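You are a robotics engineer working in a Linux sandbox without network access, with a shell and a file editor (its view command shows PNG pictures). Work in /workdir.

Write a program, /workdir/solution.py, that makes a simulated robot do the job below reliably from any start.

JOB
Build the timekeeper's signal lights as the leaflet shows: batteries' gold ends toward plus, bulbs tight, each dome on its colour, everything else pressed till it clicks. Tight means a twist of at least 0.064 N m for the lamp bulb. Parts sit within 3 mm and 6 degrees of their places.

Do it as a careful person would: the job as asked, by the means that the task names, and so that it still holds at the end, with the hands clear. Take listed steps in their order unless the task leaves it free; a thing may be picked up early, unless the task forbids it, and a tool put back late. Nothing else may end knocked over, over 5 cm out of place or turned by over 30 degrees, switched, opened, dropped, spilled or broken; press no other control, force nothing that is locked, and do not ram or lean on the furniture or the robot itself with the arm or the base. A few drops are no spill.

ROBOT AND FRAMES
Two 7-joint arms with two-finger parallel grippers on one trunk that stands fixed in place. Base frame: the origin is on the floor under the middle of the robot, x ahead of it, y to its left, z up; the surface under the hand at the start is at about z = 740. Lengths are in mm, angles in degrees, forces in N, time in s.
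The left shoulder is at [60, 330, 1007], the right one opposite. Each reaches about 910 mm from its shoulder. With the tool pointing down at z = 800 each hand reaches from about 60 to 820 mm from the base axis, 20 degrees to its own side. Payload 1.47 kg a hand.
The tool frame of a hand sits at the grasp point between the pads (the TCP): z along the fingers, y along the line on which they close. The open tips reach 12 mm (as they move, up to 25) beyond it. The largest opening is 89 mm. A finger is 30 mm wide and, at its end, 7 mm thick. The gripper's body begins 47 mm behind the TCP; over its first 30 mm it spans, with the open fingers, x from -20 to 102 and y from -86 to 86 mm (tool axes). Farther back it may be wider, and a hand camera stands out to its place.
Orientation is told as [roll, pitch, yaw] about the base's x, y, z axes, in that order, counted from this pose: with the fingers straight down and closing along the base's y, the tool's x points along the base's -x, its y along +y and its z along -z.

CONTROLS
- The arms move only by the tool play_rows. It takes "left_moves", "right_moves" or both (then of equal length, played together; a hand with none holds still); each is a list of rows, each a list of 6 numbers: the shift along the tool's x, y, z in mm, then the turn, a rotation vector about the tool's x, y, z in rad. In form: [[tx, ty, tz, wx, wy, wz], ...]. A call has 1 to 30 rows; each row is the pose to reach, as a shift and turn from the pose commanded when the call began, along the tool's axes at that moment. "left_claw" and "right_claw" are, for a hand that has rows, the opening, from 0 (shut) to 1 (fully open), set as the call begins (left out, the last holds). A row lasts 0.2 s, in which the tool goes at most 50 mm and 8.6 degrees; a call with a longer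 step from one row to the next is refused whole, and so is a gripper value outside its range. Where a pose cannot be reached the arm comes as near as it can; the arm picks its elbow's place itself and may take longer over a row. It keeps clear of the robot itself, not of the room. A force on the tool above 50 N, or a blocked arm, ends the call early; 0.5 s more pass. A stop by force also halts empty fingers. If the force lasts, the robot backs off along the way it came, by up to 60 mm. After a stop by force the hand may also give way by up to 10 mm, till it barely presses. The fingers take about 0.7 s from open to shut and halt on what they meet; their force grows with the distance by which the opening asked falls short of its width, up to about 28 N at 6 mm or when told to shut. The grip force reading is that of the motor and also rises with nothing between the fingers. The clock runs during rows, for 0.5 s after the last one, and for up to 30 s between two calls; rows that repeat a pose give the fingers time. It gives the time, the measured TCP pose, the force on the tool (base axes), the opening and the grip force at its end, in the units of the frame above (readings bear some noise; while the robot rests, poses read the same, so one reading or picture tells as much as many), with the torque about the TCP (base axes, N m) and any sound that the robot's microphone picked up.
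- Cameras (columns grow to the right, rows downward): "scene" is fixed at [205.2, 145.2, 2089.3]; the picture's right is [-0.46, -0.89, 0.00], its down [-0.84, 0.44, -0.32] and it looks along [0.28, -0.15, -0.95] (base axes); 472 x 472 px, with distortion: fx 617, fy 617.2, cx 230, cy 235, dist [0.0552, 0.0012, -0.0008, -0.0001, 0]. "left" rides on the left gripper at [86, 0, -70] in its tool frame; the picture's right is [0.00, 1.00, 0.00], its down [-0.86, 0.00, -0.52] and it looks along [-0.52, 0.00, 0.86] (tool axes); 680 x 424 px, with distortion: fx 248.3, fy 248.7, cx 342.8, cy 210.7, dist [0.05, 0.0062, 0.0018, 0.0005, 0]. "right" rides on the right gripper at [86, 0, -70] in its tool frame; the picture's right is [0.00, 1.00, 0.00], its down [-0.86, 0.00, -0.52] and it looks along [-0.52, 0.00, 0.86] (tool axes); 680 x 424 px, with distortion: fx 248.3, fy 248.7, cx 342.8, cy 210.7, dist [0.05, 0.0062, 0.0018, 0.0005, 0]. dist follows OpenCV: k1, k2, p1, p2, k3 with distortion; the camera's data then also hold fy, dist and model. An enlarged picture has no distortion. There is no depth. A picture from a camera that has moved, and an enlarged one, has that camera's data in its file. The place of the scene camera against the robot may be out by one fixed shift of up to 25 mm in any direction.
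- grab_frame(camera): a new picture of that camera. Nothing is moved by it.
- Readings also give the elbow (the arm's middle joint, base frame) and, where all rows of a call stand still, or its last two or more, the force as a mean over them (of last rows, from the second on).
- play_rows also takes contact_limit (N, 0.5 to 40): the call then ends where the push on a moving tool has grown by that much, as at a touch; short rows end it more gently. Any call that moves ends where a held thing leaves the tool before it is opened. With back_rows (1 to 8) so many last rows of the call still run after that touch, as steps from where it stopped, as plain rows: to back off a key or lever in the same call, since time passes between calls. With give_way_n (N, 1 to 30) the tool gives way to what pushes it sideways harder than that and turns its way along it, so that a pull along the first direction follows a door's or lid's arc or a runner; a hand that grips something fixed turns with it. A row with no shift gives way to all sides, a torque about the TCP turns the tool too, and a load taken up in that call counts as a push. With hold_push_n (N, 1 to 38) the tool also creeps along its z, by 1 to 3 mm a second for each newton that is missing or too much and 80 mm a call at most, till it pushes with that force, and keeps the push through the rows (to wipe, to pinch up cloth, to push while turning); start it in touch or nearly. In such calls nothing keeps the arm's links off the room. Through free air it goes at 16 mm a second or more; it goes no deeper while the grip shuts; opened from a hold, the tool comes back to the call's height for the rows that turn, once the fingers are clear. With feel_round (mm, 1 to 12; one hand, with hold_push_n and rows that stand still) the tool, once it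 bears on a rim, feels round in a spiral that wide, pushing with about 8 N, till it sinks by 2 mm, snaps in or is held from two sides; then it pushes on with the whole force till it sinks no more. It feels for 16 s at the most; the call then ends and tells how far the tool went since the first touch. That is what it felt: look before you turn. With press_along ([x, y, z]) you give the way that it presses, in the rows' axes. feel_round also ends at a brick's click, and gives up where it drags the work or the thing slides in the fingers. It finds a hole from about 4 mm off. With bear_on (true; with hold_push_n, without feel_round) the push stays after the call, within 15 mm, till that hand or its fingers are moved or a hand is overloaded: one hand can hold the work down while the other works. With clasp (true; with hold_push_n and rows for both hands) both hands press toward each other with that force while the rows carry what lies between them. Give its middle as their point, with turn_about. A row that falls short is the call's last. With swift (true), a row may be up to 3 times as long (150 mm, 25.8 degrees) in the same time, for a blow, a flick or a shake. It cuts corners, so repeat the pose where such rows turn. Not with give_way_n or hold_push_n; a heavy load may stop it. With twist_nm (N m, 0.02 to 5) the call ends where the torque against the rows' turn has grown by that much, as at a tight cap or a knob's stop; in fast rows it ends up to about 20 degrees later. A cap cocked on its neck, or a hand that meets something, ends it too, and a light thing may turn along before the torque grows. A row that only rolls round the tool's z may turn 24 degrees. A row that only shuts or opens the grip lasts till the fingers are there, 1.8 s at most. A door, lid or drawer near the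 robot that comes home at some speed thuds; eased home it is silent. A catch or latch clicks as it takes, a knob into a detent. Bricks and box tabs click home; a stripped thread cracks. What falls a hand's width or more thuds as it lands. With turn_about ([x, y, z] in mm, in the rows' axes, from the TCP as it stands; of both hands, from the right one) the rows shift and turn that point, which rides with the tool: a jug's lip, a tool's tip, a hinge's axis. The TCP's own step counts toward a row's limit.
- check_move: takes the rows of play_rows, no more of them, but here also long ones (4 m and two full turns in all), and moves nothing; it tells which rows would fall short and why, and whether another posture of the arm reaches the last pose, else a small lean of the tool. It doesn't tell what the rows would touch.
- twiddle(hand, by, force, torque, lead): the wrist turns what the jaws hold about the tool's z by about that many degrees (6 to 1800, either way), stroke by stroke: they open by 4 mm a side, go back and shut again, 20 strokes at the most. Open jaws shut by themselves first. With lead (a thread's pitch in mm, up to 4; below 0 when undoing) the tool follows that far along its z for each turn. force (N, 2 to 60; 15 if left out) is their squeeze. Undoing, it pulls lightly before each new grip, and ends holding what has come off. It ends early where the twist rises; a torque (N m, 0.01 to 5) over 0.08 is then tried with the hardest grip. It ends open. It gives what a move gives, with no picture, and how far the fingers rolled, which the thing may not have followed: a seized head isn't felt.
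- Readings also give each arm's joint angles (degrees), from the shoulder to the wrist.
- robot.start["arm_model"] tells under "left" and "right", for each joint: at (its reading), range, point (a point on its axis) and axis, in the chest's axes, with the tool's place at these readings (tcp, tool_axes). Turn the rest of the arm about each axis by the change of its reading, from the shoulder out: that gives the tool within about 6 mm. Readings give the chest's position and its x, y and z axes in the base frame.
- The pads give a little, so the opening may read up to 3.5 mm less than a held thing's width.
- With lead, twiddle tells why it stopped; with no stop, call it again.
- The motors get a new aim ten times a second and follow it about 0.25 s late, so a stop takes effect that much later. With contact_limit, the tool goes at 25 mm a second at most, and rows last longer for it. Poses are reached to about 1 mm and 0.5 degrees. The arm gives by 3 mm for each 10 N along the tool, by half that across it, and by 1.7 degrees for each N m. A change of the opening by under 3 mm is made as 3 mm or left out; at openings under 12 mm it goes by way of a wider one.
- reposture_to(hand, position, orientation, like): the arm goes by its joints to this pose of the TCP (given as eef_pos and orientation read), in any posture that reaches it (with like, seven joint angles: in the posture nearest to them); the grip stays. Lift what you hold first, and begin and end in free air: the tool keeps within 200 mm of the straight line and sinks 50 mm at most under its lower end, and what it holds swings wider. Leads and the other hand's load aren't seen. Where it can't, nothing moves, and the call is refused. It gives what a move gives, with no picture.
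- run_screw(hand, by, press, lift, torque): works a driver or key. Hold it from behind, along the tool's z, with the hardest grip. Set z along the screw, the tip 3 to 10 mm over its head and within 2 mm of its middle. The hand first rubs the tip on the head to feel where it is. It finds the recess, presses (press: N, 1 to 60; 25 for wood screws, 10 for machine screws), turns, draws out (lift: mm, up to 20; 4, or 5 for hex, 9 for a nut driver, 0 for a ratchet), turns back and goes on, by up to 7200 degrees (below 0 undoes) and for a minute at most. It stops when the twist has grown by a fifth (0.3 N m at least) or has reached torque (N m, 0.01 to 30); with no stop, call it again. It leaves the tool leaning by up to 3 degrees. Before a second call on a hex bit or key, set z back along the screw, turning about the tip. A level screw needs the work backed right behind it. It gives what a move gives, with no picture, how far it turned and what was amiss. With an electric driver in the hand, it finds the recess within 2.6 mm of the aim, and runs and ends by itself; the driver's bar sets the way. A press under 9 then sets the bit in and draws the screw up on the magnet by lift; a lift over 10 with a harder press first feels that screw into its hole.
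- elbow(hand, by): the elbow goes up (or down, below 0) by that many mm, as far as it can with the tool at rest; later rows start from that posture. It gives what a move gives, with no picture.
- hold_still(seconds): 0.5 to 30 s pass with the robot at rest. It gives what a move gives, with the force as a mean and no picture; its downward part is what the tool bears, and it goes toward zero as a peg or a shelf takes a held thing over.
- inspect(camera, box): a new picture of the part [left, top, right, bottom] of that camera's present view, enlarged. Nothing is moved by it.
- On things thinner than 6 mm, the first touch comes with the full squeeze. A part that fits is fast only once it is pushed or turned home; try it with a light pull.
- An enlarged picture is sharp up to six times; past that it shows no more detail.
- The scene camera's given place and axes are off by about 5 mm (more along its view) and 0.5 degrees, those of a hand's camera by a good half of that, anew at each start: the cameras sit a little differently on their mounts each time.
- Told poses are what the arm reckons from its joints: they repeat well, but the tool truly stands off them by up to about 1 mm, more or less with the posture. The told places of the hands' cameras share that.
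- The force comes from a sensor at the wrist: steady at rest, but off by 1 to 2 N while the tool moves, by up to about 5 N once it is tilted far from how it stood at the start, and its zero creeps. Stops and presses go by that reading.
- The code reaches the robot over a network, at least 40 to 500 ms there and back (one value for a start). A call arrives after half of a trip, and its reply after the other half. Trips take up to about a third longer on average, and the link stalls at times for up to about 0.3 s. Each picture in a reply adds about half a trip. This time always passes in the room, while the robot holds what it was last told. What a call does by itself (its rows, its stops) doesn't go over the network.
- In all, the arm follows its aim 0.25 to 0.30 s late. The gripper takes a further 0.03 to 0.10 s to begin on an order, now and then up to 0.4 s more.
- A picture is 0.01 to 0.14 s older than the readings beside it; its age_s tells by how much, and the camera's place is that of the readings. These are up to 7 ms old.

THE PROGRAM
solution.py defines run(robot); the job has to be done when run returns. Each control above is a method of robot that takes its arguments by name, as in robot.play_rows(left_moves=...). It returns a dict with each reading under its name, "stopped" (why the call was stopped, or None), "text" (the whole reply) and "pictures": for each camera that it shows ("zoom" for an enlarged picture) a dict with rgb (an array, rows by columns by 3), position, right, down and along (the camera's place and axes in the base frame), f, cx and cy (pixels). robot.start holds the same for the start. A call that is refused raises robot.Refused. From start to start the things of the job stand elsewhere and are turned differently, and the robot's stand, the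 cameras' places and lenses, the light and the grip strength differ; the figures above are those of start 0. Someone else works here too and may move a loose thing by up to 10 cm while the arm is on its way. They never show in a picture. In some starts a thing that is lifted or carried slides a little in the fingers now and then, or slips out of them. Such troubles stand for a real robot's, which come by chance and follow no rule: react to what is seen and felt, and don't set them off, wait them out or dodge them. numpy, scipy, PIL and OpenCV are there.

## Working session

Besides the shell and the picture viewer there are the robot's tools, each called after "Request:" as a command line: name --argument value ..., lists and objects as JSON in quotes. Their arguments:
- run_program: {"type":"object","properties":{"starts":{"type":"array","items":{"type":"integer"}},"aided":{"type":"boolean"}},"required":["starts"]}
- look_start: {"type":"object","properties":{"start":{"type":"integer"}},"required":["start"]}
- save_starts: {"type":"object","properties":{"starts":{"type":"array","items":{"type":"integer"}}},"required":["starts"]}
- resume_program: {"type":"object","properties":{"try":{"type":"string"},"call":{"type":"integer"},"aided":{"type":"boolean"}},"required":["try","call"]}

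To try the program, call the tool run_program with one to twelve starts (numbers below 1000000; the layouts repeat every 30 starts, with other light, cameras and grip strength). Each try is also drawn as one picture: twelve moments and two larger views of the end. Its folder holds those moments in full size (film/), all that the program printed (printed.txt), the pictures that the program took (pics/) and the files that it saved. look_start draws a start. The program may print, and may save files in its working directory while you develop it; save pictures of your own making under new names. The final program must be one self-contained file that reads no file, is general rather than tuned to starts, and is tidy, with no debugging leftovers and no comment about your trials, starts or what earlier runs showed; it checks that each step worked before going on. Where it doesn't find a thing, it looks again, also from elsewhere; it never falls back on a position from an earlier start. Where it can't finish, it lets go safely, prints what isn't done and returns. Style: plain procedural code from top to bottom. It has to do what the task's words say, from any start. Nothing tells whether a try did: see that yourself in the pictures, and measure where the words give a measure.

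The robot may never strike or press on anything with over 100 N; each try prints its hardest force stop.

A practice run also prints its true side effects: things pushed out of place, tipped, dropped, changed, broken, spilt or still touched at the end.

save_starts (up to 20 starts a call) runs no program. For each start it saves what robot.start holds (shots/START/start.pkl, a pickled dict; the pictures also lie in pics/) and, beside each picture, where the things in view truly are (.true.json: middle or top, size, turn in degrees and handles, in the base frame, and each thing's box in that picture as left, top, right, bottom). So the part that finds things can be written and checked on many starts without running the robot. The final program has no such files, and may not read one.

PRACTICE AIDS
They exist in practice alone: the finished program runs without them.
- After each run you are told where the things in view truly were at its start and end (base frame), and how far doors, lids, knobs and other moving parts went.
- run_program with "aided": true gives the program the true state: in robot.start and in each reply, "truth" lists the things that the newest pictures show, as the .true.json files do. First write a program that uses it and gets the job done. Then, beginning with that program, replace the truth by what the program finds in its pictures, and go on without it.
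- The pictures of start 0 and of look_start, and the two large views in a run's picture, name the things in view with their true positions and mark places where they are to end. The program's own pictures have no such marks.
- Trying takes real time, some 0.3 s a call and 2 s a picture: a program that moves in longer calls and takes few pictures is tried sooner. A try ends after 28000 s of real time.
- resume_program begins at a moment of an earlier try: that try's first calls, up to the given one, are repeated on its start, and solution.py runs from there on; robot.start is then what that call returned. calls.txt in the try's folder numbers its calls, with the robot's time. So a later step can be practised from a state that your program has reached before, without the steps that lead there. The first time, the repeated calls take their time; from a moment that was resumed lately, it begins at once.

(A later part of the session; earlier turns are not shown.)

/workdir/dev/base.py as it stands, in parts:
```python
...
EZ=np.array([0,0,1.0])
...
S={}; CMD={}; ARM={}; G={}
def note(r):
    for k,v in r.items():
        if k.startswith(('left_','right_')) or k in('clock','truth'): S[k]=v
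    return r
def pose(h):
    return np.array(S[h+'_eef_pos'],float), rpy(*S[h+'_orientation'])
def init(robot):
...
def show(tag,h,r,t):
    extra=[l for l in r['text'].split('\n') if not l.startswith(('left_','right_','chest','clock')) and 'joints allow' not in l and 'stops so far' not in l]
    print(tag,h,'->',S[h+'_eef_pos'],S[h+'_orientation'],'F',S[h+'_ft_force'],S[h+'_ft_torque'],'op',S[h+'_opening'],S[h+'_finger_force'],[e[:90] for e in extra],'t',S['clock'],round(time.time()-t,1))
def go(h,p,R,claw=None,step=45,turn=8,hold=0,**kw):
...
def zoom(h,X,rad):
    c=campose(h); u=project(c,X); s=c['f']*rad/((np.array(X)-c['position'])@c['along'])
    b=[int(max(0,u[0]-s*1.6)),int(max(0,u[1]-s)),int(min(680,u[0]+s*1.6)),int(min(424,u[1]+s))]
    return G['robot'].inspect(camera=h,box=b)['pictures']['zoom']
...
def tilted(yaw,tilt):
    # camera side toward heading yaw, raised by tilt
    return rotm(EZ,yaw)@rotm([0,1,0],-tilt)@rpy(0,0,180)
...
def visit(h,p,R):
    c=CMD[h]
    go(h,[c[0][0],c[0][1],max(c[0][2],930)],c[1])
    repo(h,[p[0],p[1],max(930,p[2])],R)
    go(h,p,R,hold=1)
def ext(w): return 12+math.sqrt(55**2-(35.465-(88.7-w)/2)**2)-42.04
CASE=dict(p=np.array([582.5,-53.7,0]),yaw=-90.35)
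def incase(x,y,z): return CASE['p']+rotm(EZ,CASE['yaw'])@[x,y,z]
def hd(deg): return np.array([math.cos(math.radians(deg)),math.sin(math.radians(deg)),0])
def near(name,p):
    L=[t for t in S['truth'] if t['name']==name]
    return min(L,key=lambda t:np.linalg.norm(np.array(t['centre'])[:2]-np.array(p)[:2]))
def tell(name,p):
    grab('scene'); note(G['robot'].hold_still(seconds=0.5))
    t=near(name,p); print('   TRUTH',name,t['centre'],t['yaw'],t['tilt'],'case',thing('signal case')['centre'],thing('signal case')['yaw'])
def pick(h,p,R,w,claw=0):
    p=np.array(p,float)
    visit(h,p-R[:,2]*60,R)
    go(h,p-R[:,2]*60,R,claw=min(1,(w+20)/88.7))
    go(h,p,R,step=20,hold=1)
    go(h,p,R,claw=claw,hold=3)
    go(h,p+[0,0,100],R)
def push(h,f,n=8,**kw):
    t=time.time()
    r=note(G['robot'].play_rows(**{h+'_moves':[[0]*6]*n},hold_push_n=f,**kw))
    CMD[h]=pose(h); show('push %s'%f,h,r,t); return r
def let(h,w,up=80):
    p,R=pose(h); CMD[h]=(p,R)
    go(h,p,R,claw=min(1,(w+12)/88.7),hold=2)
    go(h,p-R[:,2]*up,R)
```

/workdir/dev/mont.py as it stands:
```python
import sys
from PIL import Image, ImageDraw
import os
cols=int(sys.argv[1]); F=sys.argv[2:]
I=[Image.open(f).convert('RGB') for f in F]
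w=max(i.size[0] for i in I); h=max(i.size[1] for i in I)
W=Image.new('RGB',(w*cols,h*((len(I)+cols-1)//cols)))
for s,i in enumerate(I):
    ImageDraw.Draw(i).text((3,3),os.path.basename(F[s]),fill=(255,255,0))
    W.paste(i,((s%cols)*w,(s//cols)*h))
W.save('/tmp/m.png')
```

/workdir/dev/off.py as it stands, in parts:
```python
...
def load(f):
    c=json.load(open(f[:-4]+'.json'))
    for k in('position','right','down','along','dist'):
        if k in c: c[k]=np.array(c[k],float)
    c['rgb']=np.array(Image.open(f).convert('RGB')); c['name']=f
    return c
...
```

View /tmp/m.png

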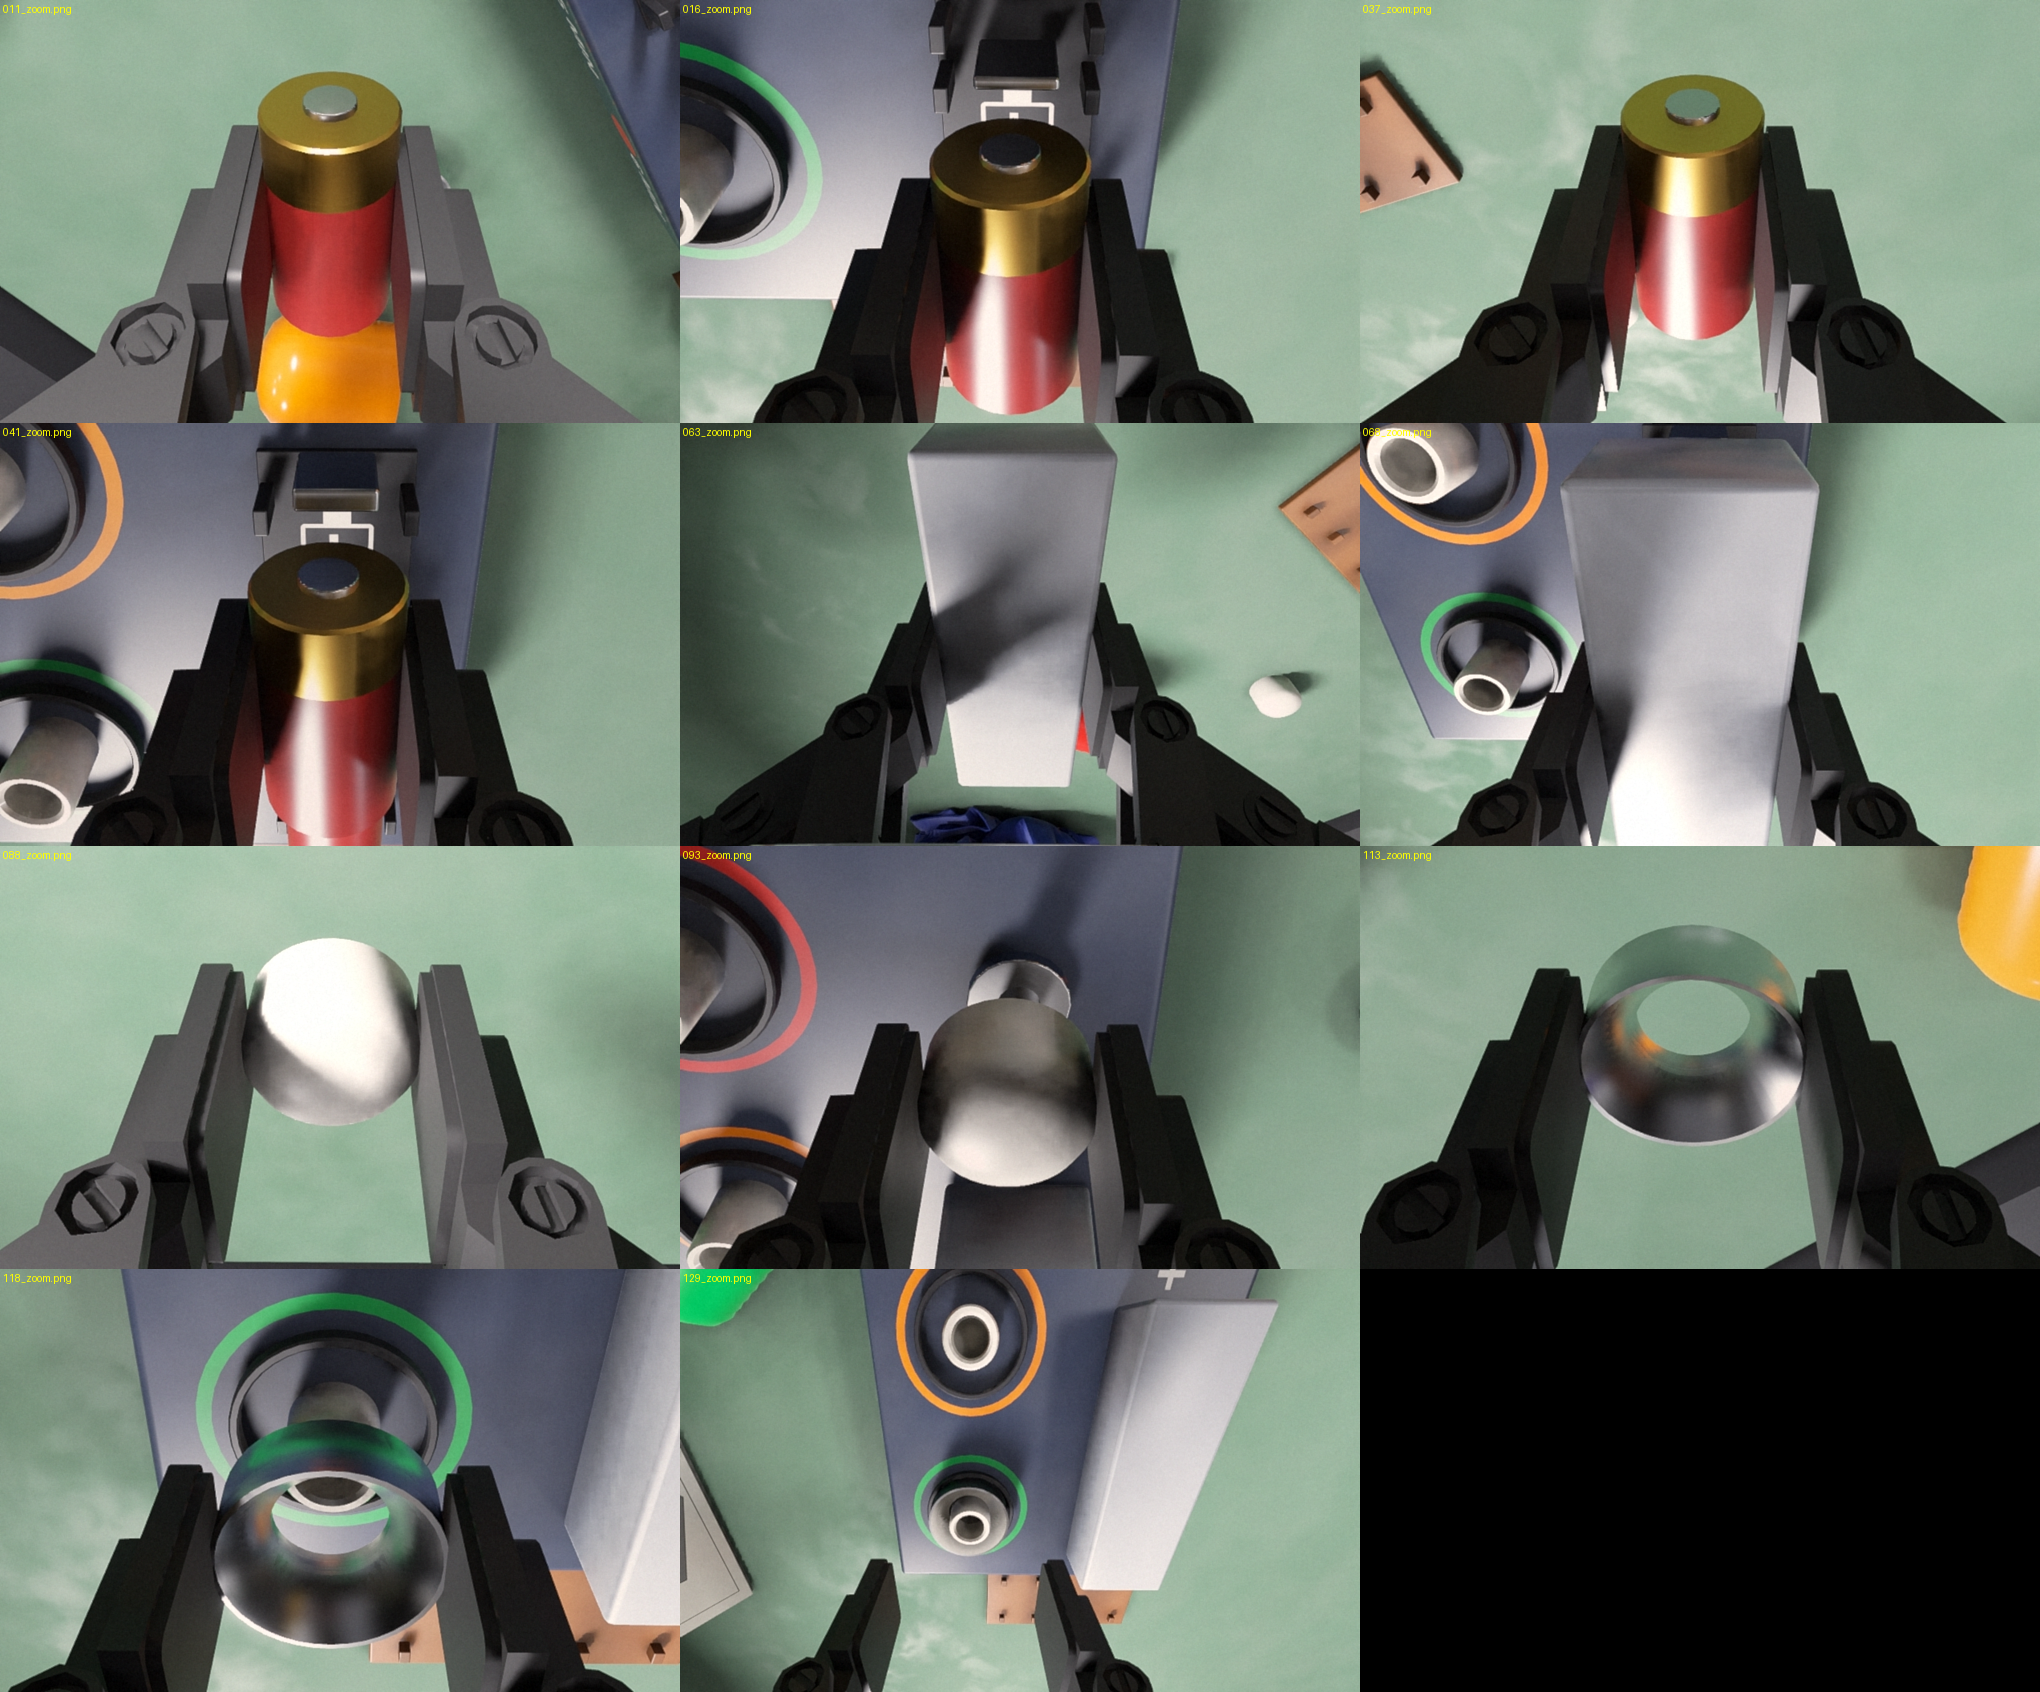

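```bash
cd /workdir; sed -n 58,70p runs/007_start0/calls.txt; cat dev/base.py > solution.py; cat >> solution.py <<'E'
def run(robot):
    init(robot); h='left'
    pick(h,[461,251,740+4+ext(32)],tilted(0,0),32)
    R=tilted(CASE['yaw'],0); p=incase(75.4,-42.7,781+4+ext(32))
    visit(h,p+[0,0,18],R); zoom(h,p-[0,0,10],45)
    push(h,25,n=2,feel_round=4)
    push(h,25,n=2)
    let(h,32); tell('button cap',p)
    pick(h,[415,-102,740+9+ext(41)],tilted(-45,0),41)
    R=tilted(CASE['yaw'],0); p=incase(-82,35,778+9+ext(41))
    visit(h,p+[0,0,30],R); zoom(h,p-[0,0,10],45)
    go(h,p-[0,0,3],R,step=3,contact_limit=4)
    for f in(8,16,24,32): push(h,f,n=4,give_way_n=2)
    let(h,41); tell('lamp reflector',p)
    visit(h,[400,400,1000],tilted(0,0))
    h='right'
    pick(h,[682,-356,740+9+ext(41)],tilted(0,0),41)
    R=tilted(0,0); p=incase(82+2,35,778+9+ext(41))
    visit(h,p+[0,0,26],R); zoom(h,p-[0,0,10],45)
    push(h,25,n=2,feel_round=4)
    let(h,41); tell('lamp reflector',p)
    pick(h,[744,-224,740+9+ext(41)],tilted(0,0),41)
    R=tilted(0,0); p=incase(0,35,778+9+ext(41))
    visit(h,p+[0,0,26],R); zoom(h,p-[0,0,10],45)
    go(h,p-[0,0,3],R,step=3,contact_limit=4)
    s=ARM[h]['P'][0]-p; s[2]=0; s/=np.linalg.norm(s)
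    for d in(2,4,6,8): go(h,p+d*(s*.33-EZ),R,hold=2)
    let(h,41); tell('lamp reflector',p)
    zoom(h,incase(0,0,790),100)
E
```

```text
58 95.5 s play_rows
59 97.7 s play_rows
60 100.0 s play_rows
61 102.2 s play_rows
62 103.3 s play_rows
63 103.3 s grab_frame
64 104.5 s hold_still
65 105.4 s play_rows
66 107.5 s reposture_to
67 108.9 s play_rows
68 109.8 s play_rows
69 111.2 s play_rows
70 113.0 s play_rows
```

Request:
resume_program --try "runs/007_start0" --call 64 --aided true

```text
start 0: the program ran to its end; ended at 228 s after 77 calls; force stops 0; side effects: none; picture: runs/008_start0/film.png
truly, at the start (base frame, mm): signal case middle [583.0, -53.0, 769.0], turned -91.0 degrees; lamp reflector middle [682.0, -356.0, 748.0], turned 145.0 degrees; lamp reflector middle [415.0, -102.0, 748.0], turned 172.0 degrees; lamp reflector middle [744.0, -224.0, 748.0], turned 76.0 degrees; thick battery middle [440.0, -11.0, 753.0], turned 57.0 degrees; thick battery middle [358.0, 111.0, 753.0], turned -111.0 degrees; battery cover middle [731.0, 246.0, 756.0], turned -51.0 degrees; lamp bulb middle [418.0, -362.0, 752.0], turned -90.0 degrees; lamp bulb middle [539.0, -407.0, 752.0], turned 72.0 degrees; lamp bulb middle [590.0, -332.0, 752.0], turned -179.0 degrees; green dome middle [730.0, -93.0, 767.0], turned -145.0 degrees; amber dome middle [327.0, -171.0, 767.0], turned -44.0 degrees; red dome middle [585.0, 344.0, 767.0], turned 18.0 degrees; button cap middle [461.0, 251.0, 750.0], turned 151.0 degrees; battery rest middle [548.0, 128.0, 745.0], turned -90.0 degrees; bulb holder middle [583.0, -257.0, 750.0], turned -90.0 degrees
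truly, at the end (base frame, mm): signal case middle [583.0, -53.0, 769.0], turned -91.0 degrees; lamp reflector middle [637.0, -397.0, 748.0], turned 143.0 degrees; lamp reflector middle [618.0, 29.0, 786.0], turned 127.0 degrees; lamp reflector middle [617.0, -54.0, 786.0], turned 76.0 degrees; thick battery middle [540.0, 25.0, 793.0], turned -91.0 degrees; thick battery middle [539.0, -30.0, 793.0], turned -91.0 degrees; battery cover middle [539.0, -2.0, 795.0], turned -91.0 degrees; lamp bulb middle [418.0, -362.0, 752.0], turned -90.0 degrees; lamp bulb middle [539.0, -407.0, 752.0], turned 72.0 degrees; lamp bulb middle [590.0, -332.0, 752.0], turned -179.0 degrees; green dome middle [730.0, -93.0, 767.0], turned -145.0 degrees; amber dome middle [327.0, -171.0, 767.0], turned -44.0 degrees; red dome middle [585.0, 344.0, 767.0], turned 18.0 degrees; button cap middle [538.0, -127.0, 792.0], turned 60.0 degrees; battery rest middle [548.0, 128.0, 745.0], turned -90.0 degrees; bulb holder middle [583.0, -257.0, 750.0], turned -90.0 degrees
 0. 43. -0. 84.  9.] 0.0
repo [ 744. -224.  930.] right -> [744.4, -224.2, 930.8] [0.0, -0.1, -180.0] F [0.2, -0.4, -0.6] [0.04, 0.02, 0.0] op 52.7 0.1 [] t 205.1 1.4
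go [ 744.  -224.   832.7] right -> [743.9, -223.7, 833.1] [0.0, -0.1, -179.9] F [0.0, -0.2, -0.1] [0.01, 0.01, 0.01] op 52.7 0.1 [] t 206.7 1.1
go [ 744.  -224.   832.7] right -> [743.9, -223.8, 833.2] [0.0, -0.1, -180.0] F [0.1, -0.2, -0.2] [0.01, 0.01, 0.0] op 60.9 0.0 [] t 207.7 0.8
go [ 744.  -224.   772.7] right -> [744.0, -223.9, 772.3] [0.0, -0.1, -180.0] F [0.0, -0.4, -0.3] [0.04, -0.01, 0.01] op 60.9 0.0 [] t 209.1 1.0
go [ 744.  -224.   772.7] right -> [744.2, -223.9, 772.9] [0.0, -0.1, -180.0] F [0.1, -0.2, -0.1] [0.01, 0.01, 0.0] op 39.4 27.8 [] t 211.0 2.1
go [ 744.  -224.   872.7] right -> [743.7, -224.0, 871.5] [0.0, -0.3, -179.9] F [-0.2, -0.2, -1.1] [0.01, -0.02, 0.01] op 39.4 27.1 [] t 212.2 1.8
go [ 744. -224.  930.] right -> [743.3, -224.2, 929.2] [0.0, -0.2, -179.9] F [0.1, -0.4, -0.6] [0.04, 0.03, 0.0] op 39.4 27.9 [] t 213.2 1.6
ik [25. 32.  2. 79. -1. 69. 27.] 0.0
repo [617.5 -53.9 930. ] right -> [617.3, -53.9, 930.5] [0.0, 0.0, -180.0] F [0.1, -0.3, -0.6] [0.03, 0.02, 0.0] op 39.4 27.6 [] t 214.8 2.3
go [617.5 -53.9 836.7] right -> [617.8, -54.5, 836.9] [0.0, -0.1, -180.0] F [0.0, -0.2, -0.4] [0.02, 0.0, 0.0] op 39.4 27.6 [] t 216.2 1.9
go [617.5 -53.9 807.7] right -> [617.3, -53.4, 810.8] [0.0, -0.1, -180.0] F [0.1, -0.3, 0.4] [0.03, 0.02, 0.0] op 39.4 28.0 ['stopped in row 10 (right hand): the force on the tool changed by as much as was asked; the'] t 219.2 5.0
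go [616.9 -54.2 808.7] right -> [617.2, -53.5, 810.9] [0.0, 0.0, -179.9] F [0.2, 0.3, 2.8] [0.03, 0.07, 0.01] op 39.4 27.7 [] t 220.5 2.3
go [616.3 -54.5 806.7] right -> [617.2, -53.5, 810.8] [0.0, 0.0, -179.9] F [-1.0, 0.1, 5.8] [-0.06, 0.13, 0.01] op 39.4 27.8 [] t 221.7 2.4
go [615.7 -54.8 804.7] right -> [617.2, -53.5, 810.8] [0.0, 0.1, -179.9] F [-1.2, 0.3, 8.0] [-0.05, 0.11, 0.0] op 39.4 27.6 [] t 222.9 2.5
go [615.1 -55.1 802.7] right -> [617.1, -53.5, 810.8] [-0.1, 0.4, -179.9] F [0.1, 1.0, 9.6] [-0.1, 0.09, 0.02] op 39.4 27.9 [] t 224.2 2.6
go [617.1 -53.5 810.8] right -> [616.9, -53.6, 810.8] [-0.1, 0.3, -179.9] F [0.1, -0.4, 0.1] [0.04, 0.01, 0.01] op 52.7 0.1 [] t 226.0 2.5
go [616.5 -53.6 890.8] right -> [614.8, -55.4, 881.9] [0.1, 0.0, -179.9] F [-0.1, -0.6, -0.8] [0.07, -0.01, 0.0] op 52.7 0.0 [] t 227.0 0.7
   TRUTH lamp reflector [617.0, -54.0, 786.0] 76.0 0 case [583.0, -53.0, 769.0] -91.0
```

```bash
cd /workdir; grep -v "^ik\|^repo" runs/008_start0/printed.txt | cut -c1-330 | head -62; python3 dev/mont.py 3 $(ls runs/008_start0/pics/*zoom.png)
```

```text
go [540.2  -3.2 930. ] left -> [540.6, -2.9, 929.3] [0.0, -0.1, 89.8] F [-0.3, 0.1, -0.2] [0.0, -0.05, 0.0] op 52.7 0.0 [] t 105.6 0.9
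go [461.  251.  828.5] left -> [461.2, 251.3, 828.8] [0.0, -0.1, -180.0] F [-0.2, -0.1, 0.2] [0.02, -0.04, 0.0] op 52.7 0.0 [] t 109.3 1.1
go [461.  251.  828.5] left -> [461.2, 251.3, 829.0] [0.0, -0.1, -180.0] F [-0.2, -0.2, 0.0] [0.02, -0.03, 0.01] op 52.7 0.1 [] t 110.1 0.6
go [461.  251.  768.5] left -> [460.9, 250.7, 768.8] [0.0, -0.1, -180.0] F [-0.1, -0.4, 0.2] [0.06, -0.02, 0.0] op 52.7 0.1 [] t 111.6 0.9
go [461.  251.  768.5] left -> [460.9, 250.6, 769.0] [0.0, -0.1, -180.0] F [-0.2, -0.1, 0.2] [0.02, -0.03, 0.0] op 32.0 27.5 [] t 113.5 2.1
go [461.  251.  868.5] left -> [460.8, 250.4, 869.2] [0.0, -0.1, -180.0] F [0.7, -0.5, 0.2] [0.08, 0.08, 0.0] op 32.0 27.6 [] t 114.7 1.6
go [461. 251. 930.] left -> [460.5, 250.7, 930.3] [0.0, -0.1, 180.0] F [-0.2, -0.5, -0.1] [0.08, -0.03, -0.01] op 32.0 28.0 [] t 115.7 1.2
go [ 539.3 -128.8  827.5] left -> [539.1, -128.4, 826.9] [0.0, 0.1, 89.7] F [-0.5, -0.5, 0.3] [0.08, -0.09, -0.01] op 32.0 27.8 [] t 119.4 2.1
push 25 left -> [538.2, -127.2, 809.5] [0.0, -0.1, 89.6] F [-0.1, -0.6, 1.0] [0.09, -0.02, 0.01] op 32.0 27.6 ['the left tool went since the first touch: [-1.2, 1.4, -12.8]', 'heard: snap', 'stopped in row 2 (left hand): it sank and bears again, or is held from two sides; the comm'] t 125.3 9.4
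push 25 left -> [538.2, -127.2, 809.4] [0.0, 0.0, 89.6] F [-8.4, 7.8, 18.5] [0.26, 0.18, -0.01] op 32.0 27.6 [] t 126.3 2.1
go [ 538.2 -127.2  809.4] left -> [538.2, -127.2, 809.5] [-0.1, 0.1, 89.6] F [-0.2, -0.3, 0.2] [0.05, -0.03, 0.0] op 43.9 0.0 [] t 128.1 2.0
go [ 538.2 -127.2  889.4] left -> [537.7, -126.9, 876.9] [0.0, 0.0, 89.6] F [-0.2, -0.9, -0.4] [0.15, -0.03, 0.0] op 43.9 0.2 [] t 129.2 0.8
   TRUTH button cap [538.0, -127.0, 792.0] 60.0 0 case [583.0, -53.0, 769.0] -91.0
go [ 538.2 -127.2  930. ] left -> [538.4, -126.7, 917.5] [0.0, 0.0, 89.6] F [0.0, -0.5, 0.3] [0.08, 0.02, -0.01] op 43.9 0.1 [] t 131.2 0.6
go [ 415.  -102.   832.7] left -> [415.0, -102.0, 832.7] [-0.1, 0.1, 135.0] F [-0.3, -0.6, 0.3] [0.08, -0.04, 0.0] op 43.9 0.2 [] t 134.5 1.0
go [ 415.  -102.   832.7] left -> [415.0, -102.1, 832.8] [-0.1, 0.1, 134.9] F [-0.3, -0.6, 0.3] [0.08, -0.05, 0.0] op 60.9 0.2 [] t 135.5 0.8
go [ 415.  -102.   772.7] left -> [415.0, -102.3, 772.8] [-0.1, 0.1, 135.0] F [-0.3, -0.5, 0.0] [0.07, -0.05, -0.01] op 60.9 0.0 [] t 136.9 1.0
go [ 415.  -102.   772.7] left -> [415.0, -102.4, 773.1] [-0.1, 0.1, 135.0] F [-0.1, -0.4, 0.1] [0.08, -0.01, 0.0] op 40.8 27.6 [] t 138.8 2.0
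go [ 415.  -102.   872.7] left -> [415.0, -101.7, 872.6] [0.0, 0.1, 135.0] F [-0.1, -0.5, -0.6] [0.06, -0.02, 0.0] op 40.8 28.0 [] t 140.0 1.3
go [ 415. -102.  930.] left -> [414.6, -101.5, 929.5] [-0.1, 0.0, 135.0] F [0.0, -0.3, -0.6] [0.05, 0.01, 0.0] op 40.8 27.7 [] t 141.0 1.2
go [618.   28.1 840.7] left -> [618.0, 28.6, 840.4] [-0.2, -0.2, 89.7] F [-0.1, -0.1, -0.2] [0.02, -0.02, 0.01] op 40.8 28.1 [] t 144.6 1.5
go [618.   28.1 807.7] left -> [618.6, 28.0, 811.3] [-0.2, -0.2, 89.7] F [-0.4, -0.6, 0.4] [0.06, -0.07, 0.01] op 40.8 28.2 ['stopped in row 11 (left hand): the force on the tool changed by as much as was asked; the '] t 147.8 4.0
push 8 left -> [618.8, 27.9, 811.2] [-0.1, 0.0, 89.6] F [-2.0, 0.6, 6.9] [0.1, 0.1, -0.01] op 40.8 27.4 [] t 149.2 2.4
push 16 left -> [618.6, 27.9, 811.1] [-0.6, 0.1, 89.5] F [-2.7, 1.3, 14.4] [0.12, 0.07, -0.04] op 40.8 28.1 [] t 150.7 2.7
push 24 left -> [618.3, 27.6, 806.9] [-0.6, 0.3, 89.5] F [-1.2, 0.5, 19.1] [0.1, 0.17, -0.08] op 40.5 27.7 [] t 152.1 2.9
push 32 left -> [618.5, 27.8, 806.7] [-0.1, 0.4, 89.6] F [0.2, 0.8, 28.3] [0.2, 0.62, -0.1] op 40.5 27.3 [] t 153.5 3.1
go [618.5  27.8 806.7] left -> [618.3, 27.5, 806.8] [-0.1, 0.4, 89.6] F [-0.2, -0.5, -0.1] [0.08, -0.04, -0.01] op 53.7 0.1 [] t 155.5 2.6
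go [618.4  28.4 886.7] left -> [612.7, 31.9, 862.1] [0.6, 0.1, 89.6] F [-0.2, -0.4, 0.4] [0.06, -0.03, 0.0] op 53.7 0.1 [] t 157.3 1.2
   TRUTH lamp reflector [618.0, 29.0, 786.0] 127.0 0 case [583.0, -53.0, 769.0] -91.0
go [618.4  28.4 930. ] left -> [613.2, 32.2, 904.3] [0.6, 0.1, 89.6] F [0.1, -0.7, 0.1] [0.1, 0.0, -0.01] op 53.7 0.0 [] t 160.1 1.1
go [ 400.  400. 1000.] left -> [399.8, 400.2, 999.6] [0.2, -0.1, -179.9] F [-0.1, -0.7, 0.4] [0.11, -0.01, -0.01] op 53.7 0.1 [] t 164.8 1.2
go [ 350.2 -449.9 1000.2] right -> [350.0, -450.2, 1000.0] [0.0, 0.0, -180.0] F [-0.2, -0.3, -0.4] [0.03, -0.02, 0.0] op 88.7 0.1 [] t 165.6 0.6
go [ 682.  -356.   832.7] right -> [681.6, -355.4, 832.9] [0.0, 0.0, -180.0] F [0.0, 0.0, -0.6] [-0.01, 0.0, 0.0] op 88.7 0.0 [] t 170.8 2.0
go [ 682.  -356.   832.7] right -> [681.7, -355.5, 832.9] [0.0, 0.1, -180.0] F [0.0, -0.2, -0.4] [0.02, -0.01, 0.0] op 60.9 0.0 [] t 171.8 0.7
go [ 682.  -356.   772.7] right -> [681.8, -355.7, 773.1] [0.0, 0.0, -180.0] F [0.0, -0.2, -0.3] [0.02, 0.0, 0.0] op 60.9 0.0 [] t 173.2 1.1
go [ 682.  -356.   772.7] right -> [681.9, -355.7, 773.2] [0.0, 0.1, -180.0] F [-0.1, -0.1, -0.1] [0.01, -0.01, 0.0] op 0.0 22.2 [] t 175.0 1.2
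go [ 682.  -356.   872.7] right -> [681.7, -356.1, 871.2] [0.0, 0.0, -180.0] F [-0.3, -0.3, -1.2] [0.03, -0.04, 0.01] op 0.0 21.7 [] t 176.3 1.0
go [ 682. -356.  930.] right -> [682.3, -355.9, 929.9] [0.0, 0.0, -180.0] F [0.0, -0.1, -0.8] [0.01, 0.0, 0.01] op 0.0 22.0 [] t 177.3 0.7
go [ 617.  -137.9  836.7] right -> [616.8, -137.6, 836.8] [0.0, 0.0, -180.0] F [-0.1, -0.1, -0.2] [0.01, -0.02, 0.0] op 0.0 22.0 [] t 180.0 1.4
push 25 right -> [617.7, -137.5, 821.8] [0.0, 0.1, -180.0] F [-1.9, -1.5, 6.3] [-0.04, 0.14, 0.04] op 0.0 22.1 ['the right tool went since the first touch: [0.2, 0.1, 0.0]'] t 198.2 30.2
go [ 617.7 -137.5  821.8] right -> [617.8, -137.5, 822.1] [0.0, 0.0, -180.0] F [0.3, 0.0, -0.1] [-0.02, 0.05, 0.01] op 52.7 0.0 [] t 200.2 2.6
go [ 617.6 -137.5  901.8] right -> [616.0, -136.4, 896.9] [0.0, -0.1, -180.0] F [0.1, -0.2, -0.6] [0.0, 0.03, 0.01] op 52.7 0.2 [] t 201.2 0.8
   TRUTH lamp reflector [744.0, -224.0, 748.0] 76.0 0 case [583.0, -53.0, 769.0] -91.0
go [ 617.6 -137.5  930. ] right -> [616.8, -137.2, 925.0] [0.0, -0.1, -179.9] F [-0.2, -0.4, -0.4] [0.03, -0.03, 0.01] op 52.7 0.1 [] t 203.3 0.6
go [ 744.  -224.   832.7] right -> [743.9, -223.7, 833.1] [0.0, -0.1, -179.9] F [0.0, -0.2, -0.1] [0.01, 0.01, 0.01] op 52.7 0.1 [] t 206.7 1.1
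go [ 744.  -224.   832.7] right -> [743.9, -223.8, 833.2] [0.0, -0.1, -180.0] F [0.1, -0.2, -0.2] [0.01, 0.01, 0.0] op 60.9 0.0 [] t 207.7 0.8
go [ 744.  -224.   772.7] right -> [744.0, -223.9, 772.3] [0.0, -0.1, -180.0] F [0.0, -0.4, -0.3] [0.04, -0.01, 0.01] op 60.9 0.0 [] t 209.1 1.0
go [ 744.  -224.   772.7] right -> [744.2, -223.9, 772.9] [0.0, -0.1, -180.0] F [0.1, -0.2, -0.1] [0.01, 0.01, 0.0] op 39.4 27.8 [] t 211.0 2.1
go [ 744.  -224.   872.7] right -> [743.7, -224.0, 871.5] [0.0, -0.3, -179.9] F [-0.2, -0.2, -1.1] [0.01, -0.02, 0.01] op 39.4 27.1 [] t 212.2 1.8
go [ 744. -224.  930.] right -> [743.3, -224.2, 929.2] [0.0, -0.2, -179.9] F [0.1, -0.4, -0.6] [0.04, 0.03, 0.0] op 39.4 27.9 [] t 213.2 1.6
go [617.5 -53.9 836.7] right -> [617.8, -54.5, 836.9] [0.0, -0.1, -180.0] F [0.0, -0.2, -0.4] [0.02, 0.0, 0.0] op 39.4 27.6 [] t 216.2 1.9
go [617.5 -53.9 807.7] right -> [617.3, -53.4, 810.8] [0.0, -0.1, -180.0] F [0.1, -0.3, 0.4] [0.03, 0.02, 0.0] op 39.4 28.0 ['stopped in row 10 (right hand): the force on the tool changed by as much as was asked; the'] t 219.2 5.0
go [616.9 -54.2 808.7] right -> [617.2, -53.5, 810.9] [0.0, 0.0, -179.9] F [0.2, 0.3, 2.8] [0.03, 0.07, 0.01] op 39.4 27.7 [] t 220.5 2.3
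go [616.3 -54.5 806.7] right -> [617.2, -53.5, 810.8] [0.0, 0.0, -179.9] F [-1.0, 0.1, 5.8] [-0.06, 0.13, 0.01] op 39.4 27.8 [] t 221.7 2.4
go [615.7 -54.8 804.7] right -> [617.2, -53.5, 810.8] [0.0, 0.1, -179.9] F [-1.2, 0.3, 8.0] [-0.05, 0.11, 0.0] op 39.4 27.6 [] t 222.9 2.5
go [615.1 -55.1 802.7] right -> [617.1, -53.5, 810.8] [-0.1, 0.4, -179.9] F [0.1, 1.0, 9.6] [-0.1, 0.09, 0.02] op 39.4 27.9 [] t 224.2 2.6
go [617.1 -53.5 810.8] right -> [616.9, -53.6, 810.8] [-0.1, 0.3, -179.9] F [0.1, -0.4, 0.1] [0.04, 0.01, 0.01] op 52.7 0.1 [] t 226.0 2.5
go [616.5 -53.6 890.8] right -> [614.8, -55.4, 881.9] [0.1, 0.0, -179.9] F [-0.1, -0.6, -0.8] [0.07, -0.01, 0.0] op 52.7 0.0 [] t 227.0 0.7
   TRUTH lamp reflector [617.0, -54.0, 786.0] 76.0 0 case [583.0, -53.0, 769.0] -91.0
```

View /tmp/m.png

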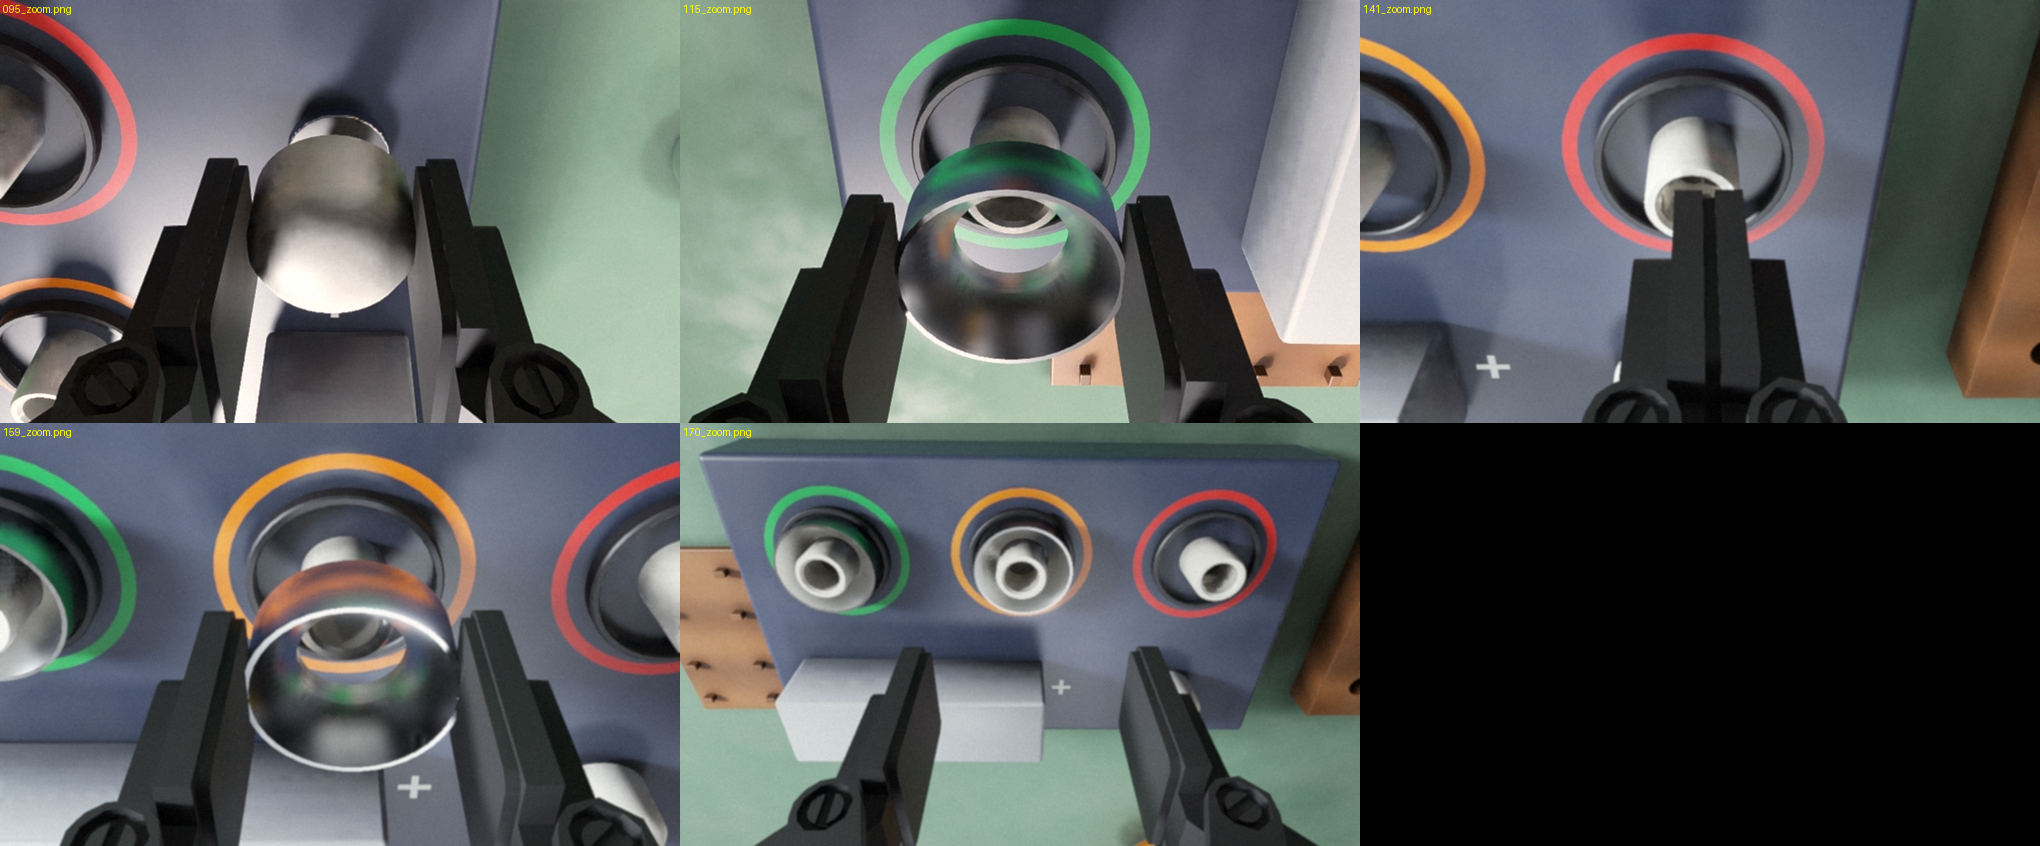

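```bash
cd /workdir; tail -3 runs/008_start0/calls.txt; sed -i "s/^CASE=.*/CASE=dict(p=np.array([582.5,-53.4,0]),yaw=-90.7)/" dev/base.py; cat dev/base.py > solution.py; cat >> solution.py <<'E'
def run(robot):
    init(robot); h='right'
    print([t for t in S['truth'] if t['name']=='leaflet'])
    R=tilted(0,0); p=incase(0,34.6,794+ext(32))
    go(h,p+[0,0,30],R,claw=33/88.7,hold=2); go(h,p+[0,0,2],R,hold=1)
    for f in(10,25,37): push(h,f,n=5,give_way_n=2)
    CMD[h]=pose(h); go(h,p+[0,0,20],R); go(h,p+[0,0,20],R,claw=.6,hold=2)
    go(h,p-[0,0,7],R,hold=1); go(h,p-[0,0,7],R,claw=0,hold=3)
    go(h,p+[0,0,0],R,step=1,contact_limit=4); zoom(h,p-[0,0,20],50)
    go(h,p-[0,0,7],R,hold=1); let(h,41)
    pick(h,[637,-397,740+9+ext(41)],tilted(0,0),41)
    R=tilted(0,0); p=incase(82+2.5,34.6,778+9+ext(41))
    visit(h,p+[0,0,24],R)
    push(h,16,n=2,feel_round=4)
    let(h,41); tell('lamp reflector',p)
    # bulb, camera on the globe side
    t=near('lamp bulb',[590,-332]); print(t)
    b=hd(t['yaw'])*math.sin(math.radians(76))-EZ*math.cos(math.radians(76))
    g=np.array(t['centre'])-b*11
    R=tilted(t['yaw']+180,-15); p=g-R[:,2]*16
    pick(h,p,R,28); zoom(h,CMD[h][0]+R[:,2]*16,45)
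    R2=tilted(20,61); g2=incase(82,34.6,798+37)
    visit(h,g2-R2[:,2]*16+[0,0,8],R2); zoom(h,g2-[0,0,20],45)
    go(h,g2-R2[:,2]*16-[0,0,14],R2,step=2,contact_limit=3); zoom(h,g2-[0,0,20],45)
    let(h,28); tell('lamp bulb',g2)
    R=tilted(0,0); t=near('lamp bulb',g2); g=np.array(t['centre'])+[0,0,11]
    visit(h,g+[0,0,50],R); zoom(h,g,45)
    go(h,g+[0,0,8],R,hold=1)
    for k in range(3):
        t0=time.time(); r=note(robot.twiddle(hand=h,by=720,force=15,torque=0.075,lead=2.5)); CMD[h]=pose(h); show('tw',h,r,t0); print(r['text'][-500:])
        tell('lamp bulb',g2)
        if r['stopped']: break
E
```

```text
139 227.1 s grab_frame
140 228.2 s hold_still
141 228.3 s inspect
```

```bash
cd /workdir; cat > /tmp/lay3.py <<'E'
import json,numpy as np,math
for s in range(30):
    T={}
    for c in ['scene','left','right']:
        for t in json.load(open(f'shots/{s}/pics/000_{c}.true.json'))['things']:
            T[(t['name'],tuple(t['centre']))]=t
    d=lambda p:(round(math.hypot(p[0]-60,p[1]-330)),round(math.hypot(p[0]-60,p[1]+330)))
    c=[t for t in T.values() if t['name']=='signal case'][0]; a=math.radians(c['yaw'])
    P=[(c['centre'][0]+x*math.cos(a)-y*math.sin(a),c['centre'][1]+x*math.sin(a)+y*math.cos(a)) for x,y in[(-82,35),(0,35),(82,35),(-77,-43),(-23,-43),(74,-43)]]
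    print(s,[d(p) for p in P],[(t['name'][:9],t['centre'][:2],t['yaw'],d(t['centre'])) for t in T.values() if min(d(t['centre']))>705])
E
python3 /tmp/lay3.py
```

```text
0 [(636, 664), (677, 623), (726, 590), (570, 598), (600, 567), (661, 520)] [('green dom', [730.0, -93.0], -145.0, (792, 711))]
1 [(736, 662), (666, 590), (599, 521), (696, 696), (647, 651), (562, 574)] [('battery c', [781.0, 193.0], -81.0, (734, 891)), ('green dom', [792.0, 19.0], -10.0, (795, 811)), ('amber dom', [789.0, -289.0], 44.0, (956, 730))]
2 [(560, 773), (582, 717), (615, 667), (485, 716), (501, 676), (543, 610)] [('lamp bulb', [727.0, -77.0], 171.0, (781, 713))]
3 [(631, 697), (676, 662), (728, 635), (568, 627), (600, 601), (666, 563)] [('thick bat', [761.0, 160.0], 13.0, (721, 855)), ('lamp bulb', [786.0, 14.0], -18.0, (792, 803)), ('green dom', [781.0, -69.0], -172.0, (824, 767)), ('amber dom', [773.0, -177.0], -77.0, (875, 729))]
4 [(596, 698), (630, 648), (672, 606), (526, 637), (550, 600), (604, 542)] [('amber dom', [765.0, -228.0], 172.0, (899, 712)), ('red dome', [727.0, 11.0], 115.0, (739, 749))]
5 [(588, 717), (624, 670), (668, 630), (519, 653), (545, 619), (601, 565)] [('lamp bulb', [723.0, -70.0], 156.0, (774, 712)), ('red dome', [721.0, 4.0], -161.0, (737, 741))]
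6 [(585, 794), (603, 737), (631, 686), (509, 738), (521, 697), (557, 630)] [('lamp bulb', [734.0, 20.0], -67.0, (742, 759)), ('amber dom', [742.0, 116.0], -104.0, (715, 815))]
7 [(624, 706), (661, 662), (705, 625), (555, 641), (582, 609), (638, 558)] [('lamp refl', [780.0, -356.0], -96.0, (994, 720)), ('lamp bulb', [767.0, -182.0], -128.0, (873, 722)), ('green dom', [754.0, 151.0], -29.0, (717, 844)), ('red dome', [738.0, -86.0], -167.0, (795, 721))]
8 [(614, 754), (537, 690), (462, 631), (587, 799), (535, 760), (441, 694)] [('lamp bulb', [760.0, -137.0], -11.0, (841, 726)), ('lamp bulb', [765.0, -55.0], 131.0, (803, 757)), ('red dome', [795.0, 368.0], -5.0, (736, 1014))]
9 [(669, 815), (693, 768), (727, 728), (595, 752), (612, 718), (654, 663)] [('lamp refl', [811.0, 21.0], 80.0, (812, 829)), ('lamp bulb', [822.0, -78.0], -68.0, (864, 803)), ('red dome', [915.0, 339.0], -174.0, (855, 1086))]
10 [(603, 726), (634, 676), (674, 634), (532, 664), (554, 628), (605, 570)] [('lamp refl', [788.0, -304.0], 94.0, (965, 728)), ('green dom', [740.0, 11.0], 13.0, (751, 761))]
11 [(648, 764), (677, 717), (715, 677), (576, 701), (597, 666), (644, 612)] [('lamp refl', [791.0, -86.0], 129.0, (841, 771)), ('thick bat', [791.0, 116.0], 170.0, (762, 856)), ('green dom', [782.0, -182.0], 130.0, (885, 737))]
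12 [(609, 676), (649, 631), (696, 595), (542, 611), (571, 578), (631, 527)] [('green dom', [727.0, -98.0], 23.0, (793, 706)), ('red dome', [708.0, 41.0], 27.0, (710, 747))]
13 [(676, 690), (718, 653), (766, 625), (611, 621), (641, 593), (702, 553)] [('lamp refl', [763.0, -39.0], -166.0, (794, 761)), ('lamp bulb', [764.0, -220.0], -129.0, (893, 713)), ('amber dom', [801.0, -371.0], 25.0, (1020, 742))]
14 [(621, 679), (662, 637), (710, 603), (555, 613), (585, 581), (646, 534)] [('thick bat', [711.0, 53.0], 117.0, (707, 755)), ('green dom', [717.0, -20.0], -176.0, (744, 726))]
15 [(632, 648), (677, 608), (728, 577), (569, 580), (601, 550), (665, 507)] [('lamp refl', [724.0, -55.0], -128.0, (768, 719))]
16 [(654, 717), (691, 675), (736, 641), (586, 650), (613, 619), (669, 572)] [('green dom', [786.0, 11.0], -167.0, (793, 802)), ('amber dom', [819.0, -257.0], 0.0, (960, 763)), ('red dome', [751.0, 183.0], -61.0, (706, 861))]
17 [(631, 648), (677, 609), (729, 580), (569, 579), (602, 550), (668, 508)] []
18 [(506, 527), (565, 482), (628, 448), (455, 464), (498, 429), (578, 379)] [('green dom', [724.0, -45.0], -98.0, (763, 723)), ('amber dom', [709.0, 39.0], 114.0, (711, 747)), ('red dome', [792.0, 245.0], 126.0, (737, 931))]
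19 [(589, 706), (623, 657), (666, 616), (519, 644), (544, 608), (599, 552)] [('lamp bulb', [722.0, 56.0], -79.0, (716, 766)), ('green dom', [710.0, -26.0], 32.0, (741, 718))]
20 [(580, 749), (606, 695), (640, 646), (507, 691), (525, 652), (569, 588)] [('lamp refl', [717.0, -52.0], -69.0, (760, 713)), ('amber dom', [725.0, 46.0], 137.0, (723, 764))]
21 [(654, 835), (678, 788), (710, 746), (580, 772), (596, 737), (637, 682)] [('lamp refl', [852.0, -126.0], -35.0, (914, 818)), ('thick bat', [821.0, 128.0], -55.0, (787, 888)), ('battery c', [790.0, 320.0], -159.0, (730, 977)), ('green dom', [763.0, 438.0], 161.0, (711, 1041))]
22 [(632, 648), (677, 608), (728, 577), (569, 580), (601, 550), (665, 507)] [('lamp bulb', [770.0, -306.0], 46.0, (953, 710)), ('red dome', [742.0, 92.0], 5.0, (722, 802))]
23 [(584, 737), (618, 690), (660, 650), (514, 674), (538, 640), (592, 585)] [('green dom', [742.0, 70.0], -75.0, (730, 791))]
24 [(632, 648), (677, 608), (728, 577), (569, 580), (601, 550), (665, 507)] [('red dome', [730.0, -1.0], 123.0, (747, 746))]
25 [(593, 706), (627, 658), (670, 617), (523, 644), (548, 609), (603, 553)] [('red dome', [715.0, 46.0], -20.0, (714, 755))]
26 [(632, 648), (677, 608), (728, 577), (569, 580), (601, 550), (665, 507)] [('red dome', [729.0, 48.0], 36.0, (726, 768))]
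27 [(589, 706), (623, 657), (666, 616), (519, 644), (544, 608), (599, 552)] [('lamp refl', [788.0, -247.0], 58.0, (929, 733)), ('lamp bulb', [719.0, -9.0], 132.0, (741, 733))]
28 [(445, 586), (522, 635), (600, 690), (483, 525), (531, 561), (619, 631)] [('lamp bulb', [727.0, -74.0], 151.0, (780, 714)), ('green dom', [721.0, 21.0], -31.0, (730, 748)), ('amber dom', [757.0, -213.0], -37.0, (884, 707))]
29 [(503, 601), (575, 664), (649, 731), (550, 556), (594, 600), (677, 684)] [('lamp refl', [806.0, -25.0], -167.0, (826, 806)), ('green dom', [765.0, 290.0], 159.0, (706, 939)), ('amber dom', [829.0, -193.0], -166.0, (930, 781)), ('red dome', [774.0, 144.0], -108.0, (738, 857)), ('column fo', [558.0, -842.0], 180.0, (1273, 714))]
```

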